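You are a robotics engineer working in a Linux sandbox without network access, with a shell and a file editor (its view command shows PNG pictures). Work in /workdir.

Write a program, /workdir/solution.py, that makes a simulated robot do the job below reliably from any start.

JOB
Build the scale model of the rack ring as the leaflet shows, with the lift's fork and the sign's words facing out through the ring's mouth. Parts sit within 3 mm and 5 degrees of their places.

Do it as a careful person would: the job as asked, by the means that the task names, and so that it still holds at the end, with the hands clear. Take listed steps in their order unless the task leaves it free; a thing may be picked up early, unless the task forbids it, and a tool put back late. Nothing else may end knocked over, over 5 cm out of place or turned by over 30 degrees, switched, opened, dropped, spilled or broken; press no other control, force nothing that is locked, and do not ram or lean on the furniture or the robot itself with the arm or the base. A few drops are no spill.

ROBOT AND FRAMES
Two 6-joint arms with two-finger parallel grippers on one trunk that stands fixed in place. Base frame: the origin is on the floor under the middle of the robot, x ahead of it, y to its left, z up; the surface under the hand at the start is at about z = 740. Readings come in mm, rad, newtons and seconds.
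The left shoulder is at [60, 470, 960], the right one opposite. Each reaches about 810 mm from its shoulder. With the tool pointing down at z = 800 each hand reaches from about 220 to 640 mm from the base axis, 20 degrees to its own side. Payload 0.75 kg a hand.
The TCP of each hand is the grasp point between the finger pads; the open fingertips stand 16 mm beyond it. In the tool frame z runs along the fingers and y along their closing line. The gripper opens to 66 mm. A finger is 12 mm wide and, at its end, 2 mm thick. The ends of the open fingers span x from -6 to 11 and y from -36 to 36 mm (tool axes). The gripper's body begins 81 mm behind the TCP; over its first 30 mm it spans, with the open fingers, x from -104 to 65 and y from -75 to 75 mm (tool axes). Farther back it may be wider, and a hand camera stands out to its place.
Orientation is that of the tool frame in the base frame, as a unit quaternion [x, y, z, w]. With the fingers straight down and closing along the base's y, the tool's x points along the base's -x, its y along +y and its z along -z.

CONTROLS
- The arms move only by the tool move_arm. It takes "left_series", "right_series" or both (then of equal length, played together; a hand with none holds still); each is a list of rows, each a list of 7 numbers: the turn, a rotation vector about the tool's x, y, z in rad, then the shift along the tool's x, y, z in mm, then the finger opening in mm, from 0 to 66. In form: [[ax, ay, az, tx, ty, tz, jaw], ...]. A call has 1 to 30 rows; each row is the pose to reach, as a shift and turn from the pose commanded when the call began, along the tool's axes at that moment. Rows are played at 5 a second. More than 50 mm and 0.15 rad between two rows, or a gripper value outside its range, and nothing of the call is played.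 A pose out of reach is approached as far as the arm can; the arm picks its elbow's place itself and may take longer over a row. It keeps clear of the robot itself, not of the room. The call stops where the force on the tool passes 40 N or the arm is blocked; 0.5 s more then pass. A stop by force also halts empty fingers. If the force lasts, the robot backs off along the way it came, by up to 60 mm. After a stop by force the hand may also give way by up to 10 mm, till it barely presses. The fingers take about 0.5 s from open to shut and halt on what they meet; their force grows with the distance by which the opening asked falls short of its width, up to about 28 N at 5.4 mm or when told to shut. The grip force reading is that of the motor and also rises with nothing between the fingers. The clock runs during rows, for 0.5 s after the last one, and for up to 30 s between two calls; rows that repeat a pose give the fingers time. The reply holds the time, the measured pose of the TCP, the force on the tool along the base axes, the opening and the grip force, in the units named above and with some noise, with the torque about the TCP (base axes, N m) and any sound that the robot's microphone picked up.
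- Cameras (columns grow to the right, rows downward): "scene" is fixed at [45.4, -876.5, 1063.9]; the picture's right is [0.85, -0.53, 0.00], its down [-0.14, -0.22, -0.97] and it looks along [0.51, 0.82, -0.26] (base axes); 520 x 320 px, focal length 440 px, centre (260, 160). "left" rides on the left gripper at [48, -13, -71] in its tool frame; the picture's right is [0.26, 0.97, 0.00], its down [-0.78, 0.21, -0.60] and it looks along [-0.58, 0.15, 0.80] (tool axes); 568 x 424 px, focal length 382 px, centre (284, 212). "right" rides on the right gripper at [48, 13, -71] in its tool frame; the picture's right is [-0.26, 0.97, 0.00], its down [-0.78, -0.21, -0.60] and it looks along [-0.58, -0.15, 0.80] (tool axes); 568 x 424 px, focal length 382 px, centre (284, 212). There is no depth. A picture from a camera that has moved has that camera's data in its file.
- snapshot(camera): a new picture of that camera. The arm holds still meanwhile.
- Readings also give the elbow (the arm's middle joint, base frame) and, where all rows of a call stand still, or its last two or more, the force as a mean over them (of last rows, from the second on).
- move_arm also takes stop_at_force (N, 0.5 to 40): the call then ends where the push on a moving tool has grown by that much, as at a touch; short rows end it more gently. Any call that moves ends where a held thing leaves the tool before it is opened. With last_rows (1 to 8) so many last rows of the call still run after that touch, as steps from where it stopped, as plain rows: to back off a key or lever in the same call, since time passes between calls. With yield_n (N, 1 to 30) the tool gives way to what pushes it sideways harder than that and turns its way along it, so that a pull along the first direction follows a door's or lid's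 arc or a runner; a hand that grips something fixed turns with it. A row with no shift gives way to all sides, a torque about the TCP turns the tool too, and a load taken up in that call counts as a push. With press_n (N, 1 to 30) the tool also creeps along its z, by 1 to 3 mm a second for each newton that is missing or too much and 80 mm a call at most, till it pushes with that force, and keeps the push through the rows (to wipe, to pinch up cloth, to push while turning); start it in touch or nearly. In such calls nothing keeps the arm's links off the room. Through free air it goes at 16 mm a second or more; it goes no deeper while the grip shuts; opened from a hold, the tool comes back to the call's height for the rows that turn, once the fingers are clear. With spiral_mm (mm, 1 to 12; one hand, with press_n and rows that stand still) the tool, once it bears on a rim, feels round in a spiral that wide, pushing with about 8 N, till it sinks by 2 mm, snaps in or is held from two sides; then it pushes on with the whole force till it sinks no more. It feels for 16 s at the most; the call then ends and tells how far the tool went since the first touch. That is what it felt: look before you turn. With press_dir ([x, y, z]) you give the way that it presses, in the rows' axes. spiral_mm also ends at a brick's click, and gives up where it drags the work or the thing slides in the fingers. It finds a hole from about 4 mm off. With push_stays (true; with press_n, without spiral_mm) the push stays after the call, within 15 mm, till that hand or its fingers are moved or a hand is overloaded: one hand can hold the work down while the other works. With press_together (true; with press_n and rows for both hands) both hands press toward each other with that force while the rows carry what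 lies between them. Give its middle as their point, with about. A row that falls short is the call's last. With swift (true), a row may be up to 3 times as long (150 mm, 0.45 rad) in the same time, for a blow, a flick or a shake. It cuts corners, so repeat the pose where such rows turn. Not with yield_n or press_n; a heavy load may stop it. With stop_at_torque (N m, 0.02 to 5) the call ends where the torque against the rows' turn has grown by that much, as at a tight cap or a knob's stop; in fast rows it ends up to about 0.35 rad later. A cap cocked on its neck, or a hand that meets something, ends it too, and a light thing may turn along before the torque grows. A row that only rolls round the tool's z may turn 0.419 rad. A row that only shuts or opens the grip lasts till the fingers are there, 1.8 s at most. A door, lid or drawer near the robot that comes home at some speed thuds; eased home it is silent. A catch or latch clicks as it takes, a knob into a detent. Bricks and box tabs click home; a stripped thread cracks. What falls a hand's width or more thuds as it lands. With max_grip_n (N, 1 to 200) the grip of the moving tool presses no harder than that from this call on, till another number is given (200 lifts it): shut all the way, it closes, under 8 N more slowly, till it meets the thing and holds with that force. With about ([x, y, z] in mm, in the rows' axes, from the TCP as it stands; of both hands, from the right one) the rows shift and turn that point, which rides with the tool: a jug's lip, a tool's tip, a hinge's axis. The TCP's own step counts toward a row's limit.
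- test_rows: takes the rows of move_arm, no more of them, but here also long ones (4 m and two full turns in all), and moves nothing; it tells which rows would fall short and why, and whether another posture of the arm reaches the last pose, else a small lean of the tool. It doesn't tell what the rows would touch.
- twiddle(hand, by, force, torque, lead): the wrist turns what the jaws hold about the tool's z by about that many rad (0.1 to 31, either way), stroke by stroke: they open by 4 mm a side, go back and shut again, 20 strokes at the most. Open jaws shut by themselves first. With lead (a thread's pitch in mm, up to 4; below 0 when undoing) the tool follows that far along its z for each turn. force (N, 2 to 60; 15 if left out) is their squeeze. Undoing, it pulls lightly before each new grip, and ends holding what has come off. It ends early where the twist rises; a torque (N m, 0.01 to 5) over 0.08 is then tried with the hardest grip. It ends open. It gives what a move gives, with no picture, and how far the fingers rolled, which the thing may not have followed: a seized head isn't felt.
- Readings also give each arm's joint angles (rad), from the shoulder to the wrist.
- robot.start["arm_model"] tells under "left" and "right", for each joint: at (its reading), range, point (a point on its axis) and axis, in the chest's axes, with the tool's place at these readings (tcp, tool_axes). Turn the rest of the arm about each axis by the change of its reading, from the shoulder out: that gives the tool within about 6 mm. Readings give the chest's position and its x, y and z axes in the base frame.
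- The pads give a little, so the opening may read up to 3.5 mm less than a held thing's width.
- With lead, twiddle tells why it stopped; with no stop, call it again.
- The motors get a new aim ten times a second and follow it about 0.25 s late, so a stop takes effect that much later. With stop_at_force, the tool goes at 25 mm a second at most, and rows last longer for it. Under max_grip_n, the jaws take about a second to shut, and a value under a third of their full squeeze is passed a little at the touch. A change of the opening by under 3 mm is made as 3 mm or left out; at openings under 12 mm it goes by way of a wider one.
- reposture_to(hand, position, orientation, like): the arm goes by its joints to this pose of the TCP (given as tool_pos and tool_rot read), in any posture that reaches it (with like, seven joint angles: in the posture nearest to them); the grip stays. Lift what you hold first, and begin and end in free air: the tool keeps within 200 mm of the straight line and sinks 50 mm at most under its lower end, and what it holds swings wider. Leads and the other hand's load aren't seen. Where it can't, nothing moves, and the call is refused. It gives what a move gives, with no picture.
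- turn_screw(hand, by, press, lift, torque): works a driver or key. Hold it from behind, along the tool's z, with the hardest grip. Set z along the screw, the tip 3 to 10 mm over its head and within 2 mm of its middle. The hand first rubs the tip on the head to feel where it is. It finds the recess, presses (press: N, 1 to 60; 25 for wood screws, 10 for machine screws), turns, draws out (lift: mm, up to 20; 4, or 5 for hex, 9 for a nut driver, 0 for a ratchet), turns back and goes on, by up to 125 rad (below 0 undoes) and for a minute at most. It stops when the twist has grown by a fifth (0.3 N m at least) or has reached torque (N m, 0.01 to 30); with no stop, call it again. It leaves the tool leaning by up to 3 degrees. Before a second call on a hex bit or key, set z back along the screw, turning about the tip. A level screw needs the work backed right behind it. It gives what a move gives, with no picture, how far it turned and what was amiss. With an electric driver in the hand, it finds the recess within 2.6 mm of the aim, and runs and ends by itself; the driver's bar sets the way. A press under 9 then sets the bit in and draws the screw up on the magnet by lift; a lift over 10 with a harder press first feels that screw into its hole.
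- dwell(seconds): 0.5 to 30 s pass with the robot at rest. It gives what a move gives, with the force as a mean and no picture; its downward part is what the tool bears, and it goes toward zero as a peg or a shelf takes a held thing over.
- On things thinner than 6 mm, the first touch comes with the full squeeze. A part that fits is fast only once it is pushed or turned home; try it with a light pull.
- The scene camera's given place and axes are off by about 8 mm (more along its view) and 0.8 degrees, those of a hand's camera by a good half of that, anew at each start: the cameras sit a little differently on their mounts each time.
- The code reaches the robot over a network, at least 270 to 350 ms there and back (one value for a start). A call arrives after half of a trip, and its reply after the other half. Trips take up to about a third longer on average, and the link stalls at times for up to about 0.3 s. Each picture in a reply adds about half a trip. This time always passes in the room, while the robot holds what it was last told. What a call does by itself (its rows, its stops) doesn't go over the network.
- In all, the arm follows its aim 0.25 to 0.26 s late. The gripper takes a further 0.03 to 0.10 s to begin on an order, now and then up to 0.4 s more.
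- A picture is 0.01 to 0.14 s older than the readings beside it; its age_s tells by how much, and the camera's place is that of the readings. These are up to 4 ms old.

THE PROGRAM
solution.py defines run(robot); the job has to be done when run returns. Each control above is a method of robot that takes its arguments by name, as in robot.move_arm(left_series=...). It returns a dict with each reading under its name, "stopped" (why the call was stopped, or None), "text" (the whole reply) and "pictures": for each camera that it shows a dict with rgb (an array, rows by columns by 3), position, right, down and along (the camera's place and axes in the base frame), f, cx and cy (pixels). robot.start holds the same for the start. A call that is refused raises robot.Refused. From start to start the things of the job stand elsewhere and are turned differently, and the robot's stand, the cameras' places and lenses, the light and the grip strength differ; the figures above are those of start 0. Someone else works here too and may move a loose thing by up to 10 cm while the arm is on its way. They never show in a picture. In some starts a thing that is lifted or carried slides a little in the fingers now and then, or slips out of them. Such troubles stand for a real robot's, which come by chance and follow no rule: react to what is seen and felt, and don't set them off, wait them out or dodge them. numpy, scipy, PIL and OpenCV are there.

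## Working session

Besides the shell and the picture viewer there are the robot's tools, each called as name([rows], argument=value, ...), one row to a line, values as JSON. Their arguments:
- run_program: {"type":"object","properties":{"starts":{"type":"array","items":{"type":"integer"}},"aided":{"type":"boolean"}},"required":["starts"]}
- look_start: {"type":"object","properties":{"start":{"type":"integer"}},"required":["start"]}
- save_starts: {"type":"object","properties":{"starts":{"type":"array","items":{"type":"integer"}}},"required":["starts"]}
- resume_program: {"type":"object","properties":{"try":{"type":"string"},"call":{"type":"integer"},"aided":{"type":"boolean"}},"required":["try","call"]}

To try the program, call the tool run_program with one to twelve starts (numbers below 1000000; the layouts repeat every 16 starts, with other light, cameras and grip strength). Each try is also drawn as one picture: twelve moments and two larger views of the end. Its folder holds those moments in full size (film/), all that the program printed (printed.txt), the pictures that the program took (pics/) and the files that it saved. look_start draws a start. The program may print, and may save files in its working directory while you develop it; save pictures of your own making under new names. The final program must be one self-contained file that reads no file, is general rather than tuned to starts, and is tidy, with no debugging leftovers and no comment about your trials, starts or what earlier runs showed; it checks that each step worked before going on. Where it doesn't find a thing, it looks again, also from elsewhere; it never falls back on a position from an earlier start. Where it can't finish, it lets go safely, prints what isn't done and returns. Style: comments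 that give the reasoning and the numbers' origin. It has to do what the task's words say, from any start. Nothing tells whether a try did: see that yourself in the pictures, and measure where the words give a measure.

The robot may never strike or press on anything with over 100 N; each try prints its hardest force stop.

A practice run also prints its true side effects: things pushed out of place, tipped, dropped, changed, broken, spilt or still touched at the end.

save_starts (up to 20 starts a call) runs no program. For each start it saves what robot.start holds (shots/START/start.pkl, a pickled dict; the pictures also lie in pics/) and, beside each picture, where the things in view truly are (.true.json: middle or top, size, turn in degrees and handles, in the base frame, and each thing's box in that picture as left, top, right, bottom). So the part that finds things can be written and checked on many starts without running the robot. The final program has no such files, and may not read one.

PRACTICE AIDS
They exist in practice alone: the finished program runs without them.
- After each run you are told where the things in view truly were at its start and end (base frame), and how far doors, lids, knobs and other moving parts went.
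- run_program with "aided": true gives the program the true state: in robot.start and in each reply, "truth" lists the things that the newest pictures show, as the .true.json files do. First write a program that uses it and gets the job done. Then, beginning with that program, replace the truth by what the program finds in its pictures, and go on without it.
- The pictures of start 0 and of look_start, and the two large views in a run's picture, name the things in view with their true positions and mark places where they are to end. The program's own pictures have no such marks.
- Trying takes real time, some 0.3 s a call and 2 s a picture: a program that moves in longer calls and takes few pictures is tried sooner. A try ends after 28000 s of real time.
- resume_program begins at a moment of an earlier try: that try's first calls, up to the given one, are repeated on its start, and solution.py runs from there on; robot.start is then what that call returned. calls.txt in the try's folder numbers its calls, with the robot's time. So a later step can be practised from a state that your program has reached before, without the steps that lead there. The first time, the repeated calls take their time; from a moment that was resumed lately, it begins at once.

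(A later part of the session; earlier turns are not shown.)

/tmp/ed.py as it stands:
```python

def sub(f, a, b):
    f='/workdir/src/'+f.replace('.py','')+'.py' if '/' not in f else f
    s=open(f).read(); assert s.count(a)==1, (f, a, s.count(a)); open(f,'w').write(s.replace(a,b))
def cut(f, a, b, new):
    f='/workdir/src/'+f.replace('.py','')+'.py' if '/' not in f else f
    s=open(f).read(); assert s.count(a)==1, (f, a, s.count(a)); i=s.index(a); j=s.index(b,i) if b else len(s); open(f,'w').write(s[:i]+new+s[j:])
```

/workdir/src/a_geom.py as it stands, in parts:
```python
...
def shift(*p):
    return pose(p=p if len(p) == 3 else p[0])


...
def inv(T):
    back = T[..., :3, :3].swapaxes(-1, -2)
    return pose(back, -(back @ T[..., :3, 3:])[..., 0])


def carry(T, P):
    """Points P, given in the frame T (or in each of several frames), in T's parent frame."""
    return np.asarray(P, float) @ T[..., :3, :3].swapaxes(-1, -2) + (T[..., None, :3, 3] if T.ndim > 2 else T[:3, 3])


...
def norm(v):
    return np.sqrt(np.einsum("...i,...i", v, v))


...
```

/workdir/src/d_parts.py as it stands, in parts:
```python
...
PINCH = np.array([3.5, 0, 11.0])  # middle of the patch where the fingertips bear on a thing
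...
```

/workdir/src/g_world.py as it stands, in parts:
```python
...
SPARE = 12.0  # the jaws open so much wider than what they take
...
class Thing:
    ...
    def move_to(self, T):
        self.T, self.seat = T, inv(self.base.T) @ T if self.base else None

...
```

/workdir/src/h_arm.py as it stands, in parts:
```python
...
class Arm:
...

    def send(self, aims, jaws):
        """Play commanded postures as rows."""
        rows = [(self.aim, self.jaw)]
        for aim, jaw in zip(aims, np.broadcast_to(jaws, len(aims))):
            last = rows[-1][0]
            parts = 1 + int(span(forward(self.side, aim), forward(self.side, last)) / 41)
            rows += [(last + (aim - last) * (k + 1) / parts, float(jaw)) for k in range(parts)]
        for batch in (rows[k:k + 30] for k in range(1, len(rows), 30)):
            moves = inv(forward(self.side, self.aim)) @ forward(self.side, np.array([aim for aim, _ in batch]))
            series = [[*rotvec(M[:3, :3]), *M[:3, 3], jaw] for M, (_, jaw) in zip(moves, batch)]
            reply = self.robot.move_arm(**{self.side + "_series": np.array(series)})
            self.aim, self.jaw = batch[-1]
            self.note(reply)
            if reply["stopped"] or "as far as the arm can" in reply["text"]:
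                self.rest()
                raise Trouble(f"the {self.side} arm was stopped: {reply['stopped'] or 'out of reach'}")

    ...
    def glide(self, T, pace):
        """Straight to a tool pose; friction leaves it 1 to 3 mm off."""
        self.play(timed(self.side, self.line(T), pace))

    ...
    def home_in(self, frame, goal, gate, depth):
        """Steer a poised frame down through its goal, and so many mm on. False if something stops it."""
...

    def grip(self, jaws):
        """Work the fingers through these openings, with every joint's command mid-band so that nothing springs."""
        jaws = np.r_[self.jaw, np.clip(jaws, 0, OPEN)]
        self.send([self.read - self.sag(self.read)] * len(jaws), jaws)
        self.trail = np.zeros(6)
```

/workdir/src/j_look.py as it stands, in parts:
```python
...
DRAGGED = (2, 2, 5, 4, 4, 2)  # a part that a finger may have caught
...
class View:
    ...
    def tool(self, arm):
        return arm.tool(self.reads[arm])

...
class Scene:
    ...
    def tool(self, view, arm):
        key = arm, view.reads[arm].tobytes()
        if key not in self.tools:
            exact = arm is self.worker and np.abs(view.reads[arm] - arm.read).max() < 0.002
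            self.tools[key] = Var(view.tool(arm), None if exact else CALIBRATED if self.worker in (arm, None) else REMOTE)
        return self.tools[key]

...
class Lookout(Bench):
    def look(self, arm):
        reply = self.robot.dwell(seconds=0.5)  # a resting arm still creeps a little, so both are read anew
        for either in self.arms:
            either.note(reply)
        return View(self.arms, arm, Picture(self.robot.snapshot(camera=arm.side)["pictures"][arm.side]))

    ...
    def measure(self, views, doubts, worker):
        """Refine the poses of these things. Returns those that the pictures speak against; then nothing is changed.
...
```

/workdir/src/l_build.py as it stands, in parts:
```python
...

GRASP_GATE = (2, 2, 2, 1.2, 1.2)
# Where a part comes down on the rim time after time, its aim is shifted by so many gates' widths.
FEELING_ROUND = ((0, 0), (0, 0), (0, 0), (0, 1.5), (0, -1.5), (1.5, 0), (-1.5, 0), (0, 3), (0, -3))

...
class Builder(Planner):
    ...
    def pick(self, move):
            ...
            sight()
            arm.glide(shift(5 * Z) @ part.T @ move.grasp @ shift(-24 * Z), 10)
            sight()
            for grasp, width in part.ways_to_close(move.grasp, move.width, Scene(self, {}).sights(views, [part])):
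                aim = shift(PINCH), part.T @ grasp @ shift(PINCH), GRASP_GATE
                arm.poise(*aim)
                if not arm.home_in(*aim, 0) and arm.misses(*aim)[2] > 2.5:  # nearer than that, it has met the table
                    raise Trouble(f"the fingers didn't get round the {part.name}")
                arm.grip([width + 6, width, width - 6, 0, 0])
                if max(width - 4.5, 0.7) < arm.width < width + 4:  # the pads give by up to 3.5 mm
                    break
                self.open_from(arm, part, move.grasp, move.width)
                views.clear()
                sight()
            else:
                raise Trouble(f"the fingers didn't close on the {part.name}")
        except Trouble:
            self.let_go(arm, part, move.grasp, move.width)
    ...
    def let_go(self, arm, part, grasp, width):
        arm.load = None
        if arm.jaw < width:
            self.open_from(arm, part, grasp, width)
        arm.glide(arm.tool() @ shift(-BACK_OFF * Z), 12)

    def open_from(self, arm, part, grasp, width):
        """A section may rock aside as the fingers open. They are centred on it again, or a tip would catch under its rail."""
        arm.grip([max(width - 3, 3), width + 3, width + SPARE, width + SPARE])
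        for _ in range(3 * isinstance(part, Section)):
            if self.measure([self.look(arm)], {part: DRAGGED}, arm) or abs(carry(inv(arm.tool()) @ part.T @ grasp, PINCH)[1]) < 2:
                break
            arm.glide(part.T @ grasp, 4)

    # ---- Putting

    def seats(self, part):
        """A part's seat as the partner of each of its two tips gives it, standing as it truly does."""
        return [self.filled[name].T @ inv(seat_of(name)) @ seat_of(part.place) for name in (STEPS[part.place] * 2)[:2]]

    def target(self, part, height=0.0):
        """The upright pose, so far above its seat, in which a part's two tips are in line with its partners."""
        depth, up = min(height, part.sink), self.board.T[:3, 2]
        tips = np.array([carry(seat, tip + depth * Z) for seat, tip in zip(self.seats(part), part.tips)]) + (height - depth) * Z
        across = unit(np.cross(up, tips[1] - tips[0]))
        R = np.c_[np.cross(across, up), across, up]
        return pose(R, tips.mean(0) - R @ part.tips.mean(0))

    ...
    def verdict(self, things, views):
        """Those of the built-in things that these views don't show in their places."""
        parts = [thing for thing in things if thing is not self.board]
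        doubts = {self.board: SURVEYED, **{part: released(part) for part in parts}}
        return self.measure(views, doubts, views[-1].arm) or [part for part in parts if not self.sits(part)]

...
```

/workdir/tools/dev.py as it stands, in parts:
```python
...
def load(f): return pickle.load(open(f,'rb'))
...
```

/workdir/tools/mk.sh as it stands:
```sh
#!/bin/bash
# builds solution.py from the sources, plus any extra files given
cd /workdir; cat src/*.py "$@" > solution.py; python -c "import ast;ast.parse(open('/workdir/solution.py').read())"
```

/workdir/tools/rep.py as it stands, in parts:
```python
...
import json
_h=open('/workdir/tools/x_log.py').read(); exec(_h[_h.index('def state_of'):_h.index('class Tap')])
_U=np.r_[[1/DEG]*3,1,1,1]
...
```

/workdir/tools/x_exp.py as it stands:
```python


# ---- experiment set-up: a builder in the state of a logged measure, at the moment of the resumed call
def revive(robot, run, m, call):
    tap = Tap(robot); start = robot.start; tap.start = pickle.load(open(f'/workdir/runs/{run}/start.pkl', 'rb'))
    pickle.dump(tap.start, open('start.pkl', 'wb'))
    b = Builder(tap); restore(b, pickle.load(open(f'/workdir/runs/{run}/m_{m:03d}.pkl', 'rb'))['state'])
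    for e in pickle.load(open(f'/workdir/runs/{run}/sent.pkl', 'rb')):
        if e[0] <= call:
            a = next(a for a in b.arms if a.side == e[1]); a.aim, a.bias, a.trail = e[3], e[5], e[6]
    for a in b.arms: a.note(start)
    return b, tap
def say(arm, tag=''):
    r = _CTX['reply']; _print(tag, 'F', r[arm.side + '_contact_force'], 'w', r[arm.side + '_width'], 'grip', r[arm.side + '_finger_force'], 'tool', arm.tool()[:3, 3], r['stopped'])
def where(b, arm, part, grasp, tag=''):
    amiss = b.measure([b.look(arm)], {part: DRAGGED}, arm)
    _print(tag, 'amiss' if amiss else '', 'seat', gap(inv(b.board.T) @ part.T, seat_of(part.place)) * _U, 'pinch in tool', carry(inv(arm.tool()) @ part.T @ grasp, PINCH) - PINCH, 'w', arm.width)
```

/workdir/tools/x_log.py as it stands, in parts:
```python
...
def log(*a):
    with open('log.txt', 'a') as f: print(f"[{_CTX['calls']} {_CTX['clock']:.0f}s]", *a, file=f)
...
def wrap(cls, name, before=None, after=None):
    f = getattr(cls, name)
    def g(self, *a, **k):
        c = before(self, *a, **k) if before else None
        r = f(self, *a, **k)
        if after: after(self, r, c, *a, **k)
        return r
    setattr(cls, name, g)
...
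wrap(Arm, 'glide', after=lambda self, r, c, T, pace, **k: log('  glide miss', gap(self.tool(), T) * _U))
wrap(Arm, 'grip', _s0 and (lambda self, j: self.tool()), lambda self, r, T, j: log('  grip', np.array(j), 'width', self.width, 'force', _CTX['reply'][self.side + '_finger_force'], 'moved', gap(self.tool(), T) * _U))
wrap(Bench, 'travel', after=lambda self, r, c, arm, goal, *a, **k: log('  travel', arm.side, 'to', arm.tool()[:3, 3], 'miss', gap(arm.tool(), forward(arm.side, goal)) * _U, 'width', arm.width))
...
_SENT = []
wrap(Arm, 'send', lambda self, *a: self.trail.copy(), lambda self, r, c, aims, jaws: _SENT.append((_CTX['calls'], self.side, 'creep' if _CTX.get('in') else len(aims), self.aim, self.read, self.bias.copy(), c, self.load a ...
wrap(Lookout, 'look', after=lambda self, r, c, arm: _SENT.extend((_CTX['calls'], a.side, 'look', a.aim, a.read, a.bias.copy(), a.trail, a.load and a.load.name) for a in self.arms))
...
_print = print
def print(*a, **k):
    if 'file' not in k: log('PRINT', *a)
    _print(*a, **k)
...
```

```bash
cd /workdir; export OMP_NUM_THREADS=1 OPENBLAS_NUM_THREADS=1; cat > /tmp/t90.py <<'E'
# changes of a hold between consecutive measures, per kind of part
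import glob,pickle,sys,collections,numpy as np
from scipy.spatial.transform import Rotation
P=np.array([3.5,0,11,1.])
n=collections.Counter(); big=collections.defaultdict(list)
for run in sorted(r for p in sys.argv[1:] for r in glob.glob(f'/workdir/runs/{p}_start*')):
    last={}
    for f in sorted(glob.glob(run+'/m_*.pkl')):
        m=pickle.load(open(f,'rb'))
        for side,a in m['state']['arms'].items():
            if not a['load']: last.pop(side,None); continue
            kind='rack' if 'rack' in a['load'] else a['load']
            if side in last and last[side][0]==a['load']:
                h0,h1=last[side][1],a['hold']; d=(np.linalg.inv(h1)@P-np.linalg.inv(h0)@P)[:3]
                ang=np.degrees(np.linalg.norm(Rotation.from_matrix(h0[:3,:3].T@h1[:3,:3]).as_rotvec()))
                if ang<60 and (d[2]>1.8 or ang>3.5): big[kind].append(f"{run[-2:]}:{f[-7:-4]} dz{d[2]:.1f} {ang:.0f}deg")
            else: n[kind]+=1
            last[side]=a['load'],a['hold']
for k in n: print(k,n[k],big[k])
E
python /tmp/t90.py 043 056 057
```

```text
pedestal 24 []
mast 24 ['60:013 dz2.3 1deg']
fork 33 ['48:026 dz0.8 6deg', '51:025 dz0.9 4deg', '70:021 dz0.5 5deg']
bin 35 ['49:033 dz0.5 8deg', '49:035 dz-1.2 8deg', '65:029 dz-2.1 5deg']
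rack 160 ['48:086 dz5.4 2deg', '52:040 dz4.0 2deg', '52:078 dz0.1 4deg', '53:071 dz3.8 4deg', '56:040 dz0.6 4deg', '56:062 dz-0.4 5deg', '61:076 dz3.9 3deg', '62:094 dz4.8 2deg', '63:077 dz4.9 2deg', '64:063 dz9.8 14deg', '64:068 dz1.4 9deg', '65:051 dz0.3 4deg', '67:051 dz1.4 7deg', '68:087 dz7.7 11deg', '69:041 dz4.6 2deg', '69:042 dz-0.9 6deg']
tie beam 24 ['48:106 dz0.4 6deg', '48:108 dz0.9 4deg', '67:112 dz1.9 2deg']
sign 23 ['51:107 dz3.1 5deg', '51:108 dz2.6 4deg', '62:124 dz2.8 1deg']
```

```bash
cd /workdir; python - <<'E'
exec(open('/tmp/ed.py').read())
sub('h_arm','''    def send(self, aims, jaws):''','''    def send(self, aims, jaws, **options):''')
sub('h_arm','''np.array(series)})''','''np.array(series)}, **options)''')
sub('h_arm','''    def grip(self, jaws):''','''    def grip(self, jaws, **options):''')
sub('h_arm','''* len(jaws), jaws)''','''* len(jaws), jaws, **options)''')
sub('l_build','''GRASP_GATE = (2, 2, 2, 1.2, 1.2)
''','''GRASP_GATE = (2, 2, 2, 1.2, 1.2)
SQUEEZE = 18  # N; the parts are light, and a section's lattice gives way at about 30
''')
sub('l_build','''                arm.grip([width + 6, width, width - 6, 0, 0])
''','''                # Mast and sign are solid, and under 12 mm the jaws can't make the small changes that a limit needs.
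                arm.grip([width + 6, width, width - 6, 0, 0], max_grip_n=SQUEEZE if width > 12 else 200)
''')
cut('l_build','''    def open_from(self''','''    # ---- Putting''','''    def open_from(self, arm, part, grasp, width):
        """Open the fingers, and see that a section is clear of both, or a tip would lift it by its rail.

        Where it has rocked aside, the hand is centred on it again. Where it has gone all the way with one finger,
        that pad has bitten into the thin rail. It comes off if the section is stood back and the finger pushed down."""
        upright = self.target(part) if part.base else part.T
        arm.grip([max(width - 3, 3), width + 3, width + SPARE, width + SPARE])
        for tried in range(5 * isinstance(part, Section)):
            unseen = self.measure([self.look(arm)], {part: DRAGGED}, arm)
            aside = abs(carry(inv(arm.tool()) @ part.T @ grasp, PINCH)[1])
            if unseen or aside < 2:
                break
            if aside > SPARE / 2 - 1.5 and tried < 2:
                arm.grip([width + 3] * 2)
                arm.home_in(shift(PINCH), upright @ grasp @ shift(PINCH), GRASP_GATE, 2.5 + tried)
                arm.grip([width + SPARE] * 2)
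                part.move_to(upright)
            else:
                arm.glide(part.T @ grasp, 4)

''')
E
grep -n "def open_from" -A24 src/l_build.py | tail -5
python - <<'E'
s=open('/workdir/tools/x_log.py').read()
s=s.replace("_s0 and (lambda self, j: self.tool()), lambda self, r, T, j: log(","(lambda self, j, **k: self.tool()), lambda self, r, T, j, **k: log(")
s=s.replace("wrap(Arm, 'send', lambda self, *a: self.trail.copy(), lambda self, r, c, aims, jaws: ","wrap(Arm, 'send', lambda self, *a, **k: self.trail.copy(), lambda self, r, c, aims, jaws, **k: ")
open('/workdir/tools/x_log.py','w').write(s)
E
cat > /tmp/e1.py <<'E'
def run(robot):
    b, tap = revive(robot, '057_start67', 62, 544); arm = b.arms[0]; arm.jaw = 0.0
    part = arm.load; b.filled[part.place], part.base = part, b.board; part.move_to(part.T)
    b.let_go(arm, part, inv(arm.hold), arm.span)
    _print(b.verdict([part], [b.look(arm)]))
    log('END real 0 s', _CTX['snaps'], 'pictures')
E
tools/mk.sh tools/x_log.py tools/x_exp.py /tmp/e1.py
```

```text
113-    # ---- Putting
114-
115-    def seats(self, part):
116-        """A part's seat as the partner of each of its two tips gives it, standing as it truly does."""
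117-        return [self.filled[name].T @ inv(seat_of(name)) @ seat_of(part.place) for name in (STEPS[part.place] * 2)[:2]]
```

resume_program(try="057_start67", call=544)

```text
start 67: the program ran to its end; ended at 1017 s after 12 calls; force stops 0; side effects: none; picture: runs/068_start67/film.png
truly, at the start (base frame, mm): model board middle [434.0, 97.0, 750.0], turned -92.0 degrees; red footed rack section middle [427.0, 435.0, 800.0], turned 72.0 degrees; rack section middle [289.0, 332.0, 794.0], turned -95.0 degrees; rack section middle [300.0, 523.0, 794.0], turned 90.0 degrees; rack section middle [565.0, 383.0, 794.0], turned -26.0 degrees; green footed rack section middle [572.0, -316.0, 800.0], turned -76.0 degrees; model pedestal middle [296.0, -383.0, 753.0], turned -138.0 degrees; model lift mast middle [457.0, -130.0, 788.0], turned -90.0 degrees; model lift fork middle [401.0, -241.0, 749.0], turned 30.0 degrees; model bin middle [584.0, -183.0, 748.0], turned -95.0 degrees; model tie beam middle [298.0, -249.0, 744.0], turned 67.0 degrees; model sign middle [519.0, -130.0, 760.0], turned -90.0 degrees
truly, at the end (base frame, mm): model board middle [434.0, 97.0, 750.0], turned -92.0 degrees; red footed rack section middle [427.0, 435.0, 800.0], turned 72.0 degrees; rack section middle [481.0, 9.0, 806.0], turned -152.0 degrees; rack section middle [300.0, 523.0, 794.0], turned 90.0 degrees; rack section middle [534.0, 94.0, 806.0], turned -92.0 degrees; green footed rack section middle [572.0, -316.0, 800.0], turned -76.0 degrees; model pedestal middle [434.0, 97.0, 765.0], turned -1.0 degrees; model lift mast middle [433.0, 97.0, 807.0], turned -91.0 degrees; model lift fork middle [410.0, 97.0, 809.0], turned -91.0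 degrees; model bin middle [396.0, 98.0, 809.0], turned -92.0 degrees; model tie beam middle [298.0, -249.0, 744.0], turned 67.0 degrees; leaflet middle [762.0, 151.0, 873.0], turned -88.0 degrees
[]
```

```bash
cd /workdir; python - <<'E'
exec(open('/tmp/ed.py').read())
sub('l_build','''                # Mast and sign are solid, and under 12 mm the jaws can't make the small changes that a limit needs.
                arm.grip([width + 6, width, width - 6, 0, 0], max_grip_n=SQUEEZE if width > 12 else 200)
''','''                arm.grip([width + 6, width, width - 6, 0, 0], max_grip_n=SQUEEZE if width > 12 else 200)  # thin parts are solid
''')
E
tools/mk.sh tools/x_log.py; mkdir -p keep/src_069; cp src/* keep/src_069/
```

```text
(no output)
```

run_program(starts=[72,73,74,75,76,77,78,79])

```text
start 72: the program ran to its end; ended at 1735 s after 989 calls; force stops 0; side effects: none; picture: runs/069_start72/film.png
truly, at the start (base frame, mm): model board middle [487.0, -18.0, 750.0], turned -92.0 degrees; red footed rack section middle [545.0, 445.0, 800.0], turned -159.0 degrees; rack section middle [397.0, 240.0, 794.0], turned -106.0 degrees; rack section middle [546.0, 252.0, 794.0], turned -110.0 degrees; rack section middle [735.0, 231.0, 794.0], turned -93.0 degrees; green footed rack section middle [564.0, -516.0, 800.0], turned 2.0 degrees; model pedestal middle [540.0, -376.0, 753.0], turned 26.0 degrees; model lift mast middle [557.0, -230.0, 788.0], turned -90.0 degrees; model lift fork middle [383.0, -385.0, 749.0], turned -76.0 degrees; model bin middle [484.0, -275.0, 748.0], turned -5.0 degrees; model tie beam middle [674.0, -448.0, 744.0], turned 93.0 degrees; model sign middle [619.0, -230.0, 760.0], turned -90.0 degrees
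truly, at the end (base frame, mm): model board middle [487.0, -18.0, 750.0], turned -92.0 degrees; red footed rack section middle [441.0, 70.0, 812.0], turned 28.0 degrees; rack section middle [534.0, -106.0, 806.0], turned -151.0 degrees; rack section middle [588.0, -22.0, 806.0], turned -92.0 degrees; rack section middle [541.0, 66.0, 806.0], turned -32.0 degrees; green footed rack section middle [434.0, -103.0, 812.0], turned 148.0 degrees; model pedestal middle [488.0, -18.0, 765.0], turned 88.0 degrees; model lift mast middle [486.0, -18.0, 807.0], turned -92.0 degrees; model lift fork middle [464.0, -18.0, 809.0], turned -92.0 degrees; model bin middle [450.0, -17.0, 809.0], turned 88.0 degrees; model tie beam middle [408.0, -14.0, 864.0], turned 88.0 degrees; model sign middle [408.0, -14.0, 878.0], turned -92.0 degrees
The bin isn't in its place.
The model is built.

start 73: the program ran to its end; ended at 1521 s after 834 calls; force stops 0; side effects: none; picture: runs/069_start73/film.png
truly, at the start (base frame, mm): model board middle [443.0, -12.0, 750.0], turned -90.0 degrees; red footed rack section middle [324.0, 468.0, 800.0], turned -155.0 degrees; rack section middle [269.0, 215.0, 794.0], turned 133.0 degrees; rack section middle [387.0, 261.0, 794.0], turned -93.0 degrees; rack section middle [534.0, 312.0, 794.0], turned -72.0 degrees; green footed rack section middle [573.0, -426.0, 800.0], turned 59.0 degrees; model pedestal middle [320.0, -291.0, 753.0], turned 176.0 degrees; model lift mast middle [457.0, -230.0, 788.0], turned -90.0 degrees; model lift fork middle [608.0, -295.0, 749.0], turned 145.0 degrees; model bin middle [311.0, -198.0, 748.0], turned -121.0 degrees; model tie beam middle [367.0, -445.0, 744.0], turned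 71.0 degrees; model sign middle [519.0, -230.0, 760.0], turned -90.0 degrees; leaflet middle [705.0, 24.0, 873.0], turned -92.0 degrees
truly, at the end (base frame, mm): model board middle [443.0, -12.0, 750.0], turned -90.0 degrees; red footed rack section middle [393.0, 75.0, 812.0], turned 29.0 degrees; rack section middle [494.0, 75.0, 806.0], turned -30.0 degrees; rack section middle [494.0, -98.0, 806.0], turned -150.0 degrees; rack section middle [544.0, -12.0, 806.0], turned -90.0 degrees; green footed rack section middle [394.0, -99.0, 812.0], turned 149.0 degrees; model pedestal middle [443.0, -12.0, 765.0], turned -90.0 degrees; model lift mast middle [442.0, -11.0, 807.0], turned -90.0 degrees; model lift fork middle [420.0, -11.0, 809.0], turned -90.0 degrees; model tie beam middle [363.0, -12.0, 864.0], turned 91.0 degrees; model sign middle [364.0, -11.0, 878.0], turned -89.0 degrees
The model is built.

start 74: the program ran to its end; ended at 1422 s after 844 calls; force stops 0; side effects: none; picture: runs/069_start74/film.png
truly, at the start (base frame, mm): model board middle [510.0, -50.0, 750.0], turned -90.0 degrees; red footed rack section middle [394.0, 338.0, 800.0], turned -94.0 degrees; rack section middle [342.0, 188.0, 794.0], turned -31.0 degrees; rack section middle [603.0, 371.0, 794.0], turned -84.0 degrees; rack section middle [537.0, 224.0, 794.0], turned -154.0 degrees; green footed rack section middle [674.0, -399.0, 800.0], turned 44.0 degrees; model pedestal middle [353.0, -330.0, 753.0], turned 113.0 degrees; model lift mast middle [557.0, -280.0, 788.0], turned -90.0 degrees; model lift fork middle [390.0, -250.0, 749.0], turned -130.0 degrees; model bin middle [462.0, -281.0, 748.0], turned -153.0 degrees; model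 tie beam middle [439.0, -461.0, 744.0], turned 77.0 degrees; model sign middle [619.0, -280.0, 760.0], turned -90.0 degrees
truly, at the end (base frame, mm): model board middle [510.0, -50.0, 750.0], turned -90.0 degrees; red footed rack section middle [460.0, 37.0, 812.0], turned 30.0 degrees; rack section middle [560.0, -137.0, 806.0], turned -150.0 degrees; rack section middle [610.0, -51.0, 806.0], turned -90.0 degrees; rack section middle [560.0, 37.0, 806.0], turned -31.0 degrees; green footed rack section middle [460.0, -137.0, 812.0], turned 149.0 degrees; model pedestal middle [510.0, -50.0, 765.0], turned 90.0 degrees; model lift mast middle [509.0, -50.0, 807.0], turned -90.0 degrees; model lift fork middle [487.0, -50.0, 809.0], turned -90.0 degrees; model bin middle [473.0, -50.0, 809.0], turned -91.0 degrees; model tie beam middle [430.0, -50.0, 864.0], turned 90.0 degrees; model sign middle [430.0, -49.0, 878.0], turned -90.0 degrees
Trouble: the pedestal isn't where it was.
The model is built.

start 75: the program ran to its end; ended at 1390 s after 848 calls; force stops 0; side effects: none; picture: runs/069_start75/film.png
truly, at the start (base frame, mm): model board middle [439.0, 6.0, 750.0], turned -85.0 degrees; red footed rack section middle [620.0, 352.0, 800.0], turned 61.0 degrees; rack section middle [291.0, 262.0, 794.0], turned -93.0 degrees; rack section middle [329.0, 414.0, 794.0], turned -13.0 degrees; rack section middle [443.0, 275.0, 794.0], turned -2.0 degrees; green footed rack section middle [474.0, -411.0, 800.0], turned -96.0 degrees; model pedestal middle [375.0, -191.0, 753.0], turned 155.0 degrees; model lift mast middle [457.0, -230.0, 788.0], turned -90.0 degrees; model lift fork middle [651.0, -395.0, 749.0],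 turned -150.0 degrees; model bin middle [296.0, -255.0, 748.0], turned -154.0 degrees; model tie beam middle [332.0, -461.0, 744.0], turned -41.0 degrees; model sign middle [519.0, -230.0, 760.0], turned -90.0 degrees; leaflet middle [708.0, -85.0, 873.0], turned -90.0 degrees
truly, at the end (base frame, mm): model board middle [439.0, 6.0, 750.0], turned -85.0 degrees; red footed rack section middle [383.0, 89.0, 812.0], turned 34.0 degrees; rack section middle [496.0, -77.0, 806.0], turned -145.0 degrees; rack section middle [483.0, 97.0, 806.0], turned -25.0 degrees; rack section middle [540.0, 15.0, 806.0], turned -85.0 degrees; green footed rack section middle [397.0, -84.0, 812.0], turned 154.0 degrees; model pedestal middle [440.0, 7.0, 765.0], turned -175.0 degrees; model lift mast middle [438.0, 7.0, 807.0], turned -85.0 degrees; model lift fork middle [416.0, 5.0, 809.0], turned -85.0 degrees; model bin middle [401.0, 4.0, 809.0], turned -86.0 degrees; model tie beam middle [360.0, 1.0, 864.0], turned -85.0 degrees; model sign middle [360.0, 2.0, 878.0], turned -85.0 degrees
The model is built.

start 76: the program ran to its end; ended at 1587 s after 894 calls; force stops 0; side effects: none; picture: runs/069_start76/film.png
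truly, at the start (base frame, mm): model board middle [481.0, -101.0, 750.0], turned -96.0 degrees; red footed rack section middle [482.0, 314.0, 800.0], turned 138.0 degrees; rack section middle [379.0, 168.0, 794.0], turned -67.0 degrees; rack section middle [496.0, 162.0, 794.0], turned -88.0 degrees; rack section middle [640.0, 167.0, 794.0], turned 93.0 degrees; green footed rack section middle [704.0, -437.0, 800.0], turned -106.0 degrees; model pedestal middle [352.0, -317.0, 753.0], turned 64.0 degrees; model lift mast middle [557.0, -330.0, 788.0], turned -90.0 degrees; model lift fork middle [565.0, -447.0, 749.0], turned -160.0 degrees; model bin middle [429.0, -346.0, 748.0], turned 125.0 degrees; model tie beam middle [558.0, -539.0, 744.0], turned -9.0 degrees; model sign middle [619.0, -330.0, 760.0], turned -90.0 degrees
truly, at the end (base frame, mm): model board middle [481.0, -101.0, 750.0], turned -96.0 degrees; red footed rack section middle [441.0, -9.0, 812.0], turned 25.0 degrees; rack section middle [521.0, -193.0, 806.0], turned -157.0 degrees; rack section middle [581.0, -112.0, 806.0], turned -96.0 degrees; rack section middle [540.0, -20.0, 806.0], turned -36.0 degrees; green footed rack section middle [422.0, -181.0, 812.0], turned 144.0 degrees; model pedestal middle [481.0, -101.0, 765.0], turned -6.0 degrees; model lift mast middle [480.0, -101.0, 807.0], turned -96.0 degrees; model lift fork middle [458.0, -98.0, 809.0], turned -96.0 degrees; model bin middle [444.0, -97.0, 809.0], turned -96.0 degrees; model tie beam middle [402.0, -92.0, 864.0], turned 83.0 degrees; model sign middle [402.0, -91.0, 878.0], turned -97.0 degrees
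Trouble: the fingers didn't get round the green-footed rack section.
The model is built.

start 77: the program ran to its end; ended at 1485 s after 890 calls; force stops 0; side effects: none; picture: runs/069_start77/film.png
truly, at the start (base frame, mm): model board middle [453.0, -14.0, 750.0], turned -95.0 degrees; red footed rack section middle [436.0, 440.0, 800.0], turned -163.0 degrees; rack section middle [302.0, 361.0, 794.0], turned 68.0 degrees; rack section middle [416.0, 271.0, 794.0], turned -97.0 degrees; rack section middle [557.0, 229.0, 794.0], turned 22.0 degrees; green footed rack section middle [640.0, -381.0, 800.0], turned -35.0 degrees; model pedestal middle [446.0, -289.0, 753.0], turned 169.0 degrees; model lift mast middle [507.0, -230.0, 788.0], turned -90.0 degrees; model lift fork middle [362.0, -205.0, 749.0], turned 111.0 degrees; model bin middle [264.0, -94.0, 748.0], turned 177.0 degrees; model tie beam middle [374.0, -419.0, 744.0], turned -88.0 degrees; model sign middle [569.0, -230.0, 760.0], turned -90.0 degrees; leaflet middle [770.0, 94.0, 873.0], turned -94.0 degrees
truly, at the end (base frame, mm): model board middle [453.0, -13.0, 750.0], turned -95.0 degrees; red footed rack section middle [410.0, 77.0, 812.0], turned 25.0 degrees; rack section middle [510.0, 69.0, 806.0], turned -35.0 degrees; rack section middle [496.0, -104.0, 806.0], turned -155.0 degrees; rack section middle [553.0, -22.0, 806.0], turned -94.0 degrees; green footed rack section middle [397.0, -96.0, 812.0], turned 145.0 degrees; model pedestal middle [454.0, -14.0, 765.0], turned -94.0 degrees; model lift mast middle [452.0, -13.0, 807.0], turned -94.0 degrees; model lift fork middle [430.0, -12.0, 809.0], turned -94.0 degrees; model bin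 middle [415.0, -10.0, 809.0], turned -95.0 degrees; model tie beam middle [373.0, -6.0, 864.0], turned -94.0 degrees; model sign middle [374.0, -6.0, 878.0], turned -94.0 degrees
Trouble: the pedestal isn't where it was.
The model is built.

start 78: the program ran to its end; ended at 1650 s after 971 calls; force stops 0; side effects: none; picture: runs/069_start78/film.png
truly, at the start (base frame, mm): model board middle [522.0, -103.0, 750.0], turned -93.0 degrees; red footed rack section middle [531.0, 318.0, 800.0], turned -155.0 degrees; rack section middle [399.0, 131.0, 794.0], turned 120.0 degrees; rack section middle [520.0, 159.0, 794.0], turned -107.0 degrees; rack section middle [652.0, 232.0, 794.0], turned -90.0 degrees; green footed rack section middle [663.0, -535.0, 800.0], turned -14.0 degrees; model pedestal middle [357.0, -353.0, 753.0], turned -57.0 degrees; model lift mast middle [557.0, -330.0, 788.0], turned -90.0 degrees; model lift fork middle [723.0, -445.0, 749.0], turned -2.0 degrees; model bin middle [493.0, -315.0, 748.0], turned 3.0 degrees; model tie beam middle [487.0, -552.0, 744.0], turned -89.0 degrees; model sign middle [619.0, -330.0, 760.0], turned -90.0 degrees
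truly, at the end (base frame, mm): model board middle [522.0, -103.0, 750.0], turned -93.0 degrees; red footed rack section middle [477.0, -13.0, 812.0], turned 27.0 degrees; rack section middle [622.0, -109.0, 806.0], turned -94.0 degrees; rack section middle [567.0, -193.0, 806.0], turned -154.0 degrees; rack section middle [577.0, -20.0, 806.0], turned -34.0 degrees; green footed rack section middle [467.0, -186.0, 812.0], turned 147.0 degrees; model pedestal middle [522.0, -103.0, 765.0], turned -3.0 degrees; model lift mast middle [521.0, -103.0, 807.0], turned -93.0 degrees; model lift fork middle [499.0, -102.0, 809.0], turned -93.0 degrees; model bin middle [484.0, -101.0, 809.0], turned 86.0 degrees; model tie beam middle [442.0, -98.0, 864.0], turned -94.0 degrees; model sign middle [442.0, -98.0, 878.0], turned -94.0 degrees
The model is built.

start 79: the program ran to its end; ended at 1584 s after 847 calls; force stops 0; side effects: none; picture: runs/069_start79/film.png
truly, at the start (base frame, mm): model board middle [435.0, 97.0, 750.0], turned -89.0 degrees; red footed rack section middle [485.0, 559.0, 800.0], turned -50.0 degrees; rack section middle [429.0, 349.0, 794.0], turned -19.0 degrees; rack section middle [334.0, 507.0, 794.0], turned -112.0 degrees; rack section middle [585.0, 330.0, 794.0], turned -174.0 degrees; green footed rack section middle [463.0, -420.0, 800.0], turned 95.0 degrees; model pedestal middle [461.0, -218.0, 753.0], turned 29.0 degrees; model lift mast middle [507.0, -130.0, 788.0], turned -90.0 degrees; model lift fork middle [298.0, -133.0, 749.0], turned -144.0 degrees; model bin middle [434.0, -117.0, 748.0], turned 65.0 degrees; model tie beam middle [370.0, -150.0, 744.0], turned 85.0 degrees; model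 sign middle [569.0, -130.0, 760.0], turned -90.0 degrees
truly, at the end (base frame, mm): model board middle [435.0, 97.0, 750.0], turned -89.0 degrees; red footed rack section middle [384.0, 183.0, 812.0], turned 31.0 degrees; rack section middle [535.0, 99.0, 806.0], turned -89.0 degrees; rack section middle [487.0, 11.0, 806.0], turned -149.0 degrees; rack section middle [484.0, 185.0, 806.0], turned -29.0 degrees; green footed rack section middle [387.0, 10.0, 812.0], turned 150.0 degrees; model pedestal middle [435.0, 97.0, 765.0], turned 91.0 degrees; model lift mast middle [434.0, 97.0, 807.0], turned -89.0 degrees; model lift fork middle [412.0, 97.0, 809.0], turned -89.0 degrees; model bin middle [396.0, 98.0, 809.0], turned 91.0 degrees; model tie beam middle [355.0, 96.0, 864.0], turned 91.0 degrees; model sign middle [355.0, 96.0, 878.0], turned -89.0 degrees
The model is built.
```

```bash
cd /workdir; ls; ls runs | tail -12; for s in 72 74 76 77; do echo == $s; grep -E "PRINT|AMISS|STOPPED|END|HEARD" runs/069_start$s/log.txt | cut -c1-200 | head -20; done
```

```text
data
keep
pics
runs
shots
solution.py
src
start0
tools
view
065_start67
066_start67
067_start67
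068_start67
069_start72
069_start73
069_start74
069_start75
069_start76
069_start77
069_start78
069_start79
== 72
[395 720s] PRINT The bin isn't in its place.
[987 1725s] PRINT The model is built.
[989 1735s] END real 2230 s 224 pictures
== 74
[89 231s] m1 AMISS ['pedestal'] pedestal 162/0.00 [0. 0. 0. 0. 0. 0.]
[90 234s] PRINT Trouble: the pedestal isn't where it was.
[841 1407s] PRINT The model is built.
[844 1422s] END real 1794 s 201 pictures
== 76
[691 1175s] PRINT Trouble: the fingers didn't get round the green-footed rack section.
[892 1576s] PRINT The model is built.
[894 1586s] END real 2193 s 202 pictures
== 77
[89 225s] m1 AMISS ['pedestal'] pedestal 198/0.00 [0. 0. 0. 0. 0. 0.]
[90 229s] PRINT Trouble: the pedestal isn't where it was.
[888 1474s] PRINT The model is built.
[890 1485s] END real 1987 s 204 pictures
```

```bash
cd /workdir; export OMP_NUM_THREADS=1 OPENBLAS_NUM_THREADS=1; python /tmp/t90.py 069 2>&1 | tail -30
```

```text
pedestal 8 []
mast 8 []
fork 9 ['75:021 dz2.7 1deg', '77:022 dz1.2 12deg']
bin 11 ['72:034 dz-0.1 7deg', '72:042 dz1.7 11deg', '75:030 dz0.4 4deg', '76:028 dz0.4 8deg', '76:029 dz-1.2 5deg']
rack 50 ['72:066 dz0.9 5deg', '75:050 dz1.6 5deg', '76:078 dz-2.4 4deg', '76:089 dz3.9 2deg', '78:099 dz1.0 4deg', '79:080 dz0.8 5deg']
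tie beam 8 ['77:096 dz2.3 0deg']
sign 8 ['72:117 dz-1.7 5deg', '72:118 dz0.7 5deg', '78:116 dz5.1 1deg', '78:118 dz2.0 0deg']
```

```bash
cd /workdir; grep -nE "ADVANCE|PICK|SITS|PRINT|AMISS|lowered|HEARD|STOPPED|SET DOWN|False" runs/069_start72/log.txt | awk -F'[][ ]' '{print}' | sed -n 1,60p | cut -c1-220 | grep -n -i -B3 -A14 "bin isn't" | head -60
```

```text
24-301:[388 704s] SITS bin False [15.52 -0.04  0.13 -0.46  0.58 -0.65]
25-306:[395 720s] SITS fork True [ 4.76 -0.22 -0.1  -0.1  -0.7  -1.19]
26-307:[395 720s] SITS bin False [15.49 -0.22  0.07 -0.48  0.59 -0.71]
27:308:[395 720s] PRINT The bin isn't in its place.
28-309:[395 720s] ======== ADVANCE bin
29-310:[395 720s] PICK bin right cost 3.5 lean 38 at [451.92 -15.53 803.64] spot None
30-352:[447 794s]   home_in depth 0 False creeps 13 off [ 1.07  1.34  1.27 -0.46  1.04  2.51]
31-371:[469 820s] SITS fork True [ 4.28 -0.05  0.09  0.25 -0.9  -1.23]
32-372:[469 820s] SITS bin True [ 4.33 -0.49  0.57 -0.11 -1.43 -3.77]
33-373:[469 820s] ======== ADVANCE right
34-374:[469 820s] PICK plain rack section 1 right cost 4.9 lean 52 at [395.5  240.64 740.07] spot None
35-417:[522 908s]   home_in depth 2.5 False creeps 11 off [-0.47  1.5   0.79 -1.5   1.26  1.42]
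36-436:[543 936s]   lowered to 0.7420375984565908
37-441:[551 946s] SITS plain rack section 1 True [ 0.13 -0.04  0.56  0.12  0.1   0.01]
38-442:[551 946s] ======== ADVANCE back
39-443:[551 946s] PICK plain rack section 2 left cost 5.1 lean 52 at [544.61 252.26 740.7 ] spot None
40-497:[615 1040s]   lowered to 0.12989822365773307
41-502:[623 1050s] SITS plain rack section 2 True [-0.12  0.1   0.21  0.34  0.41 -0.07]
```

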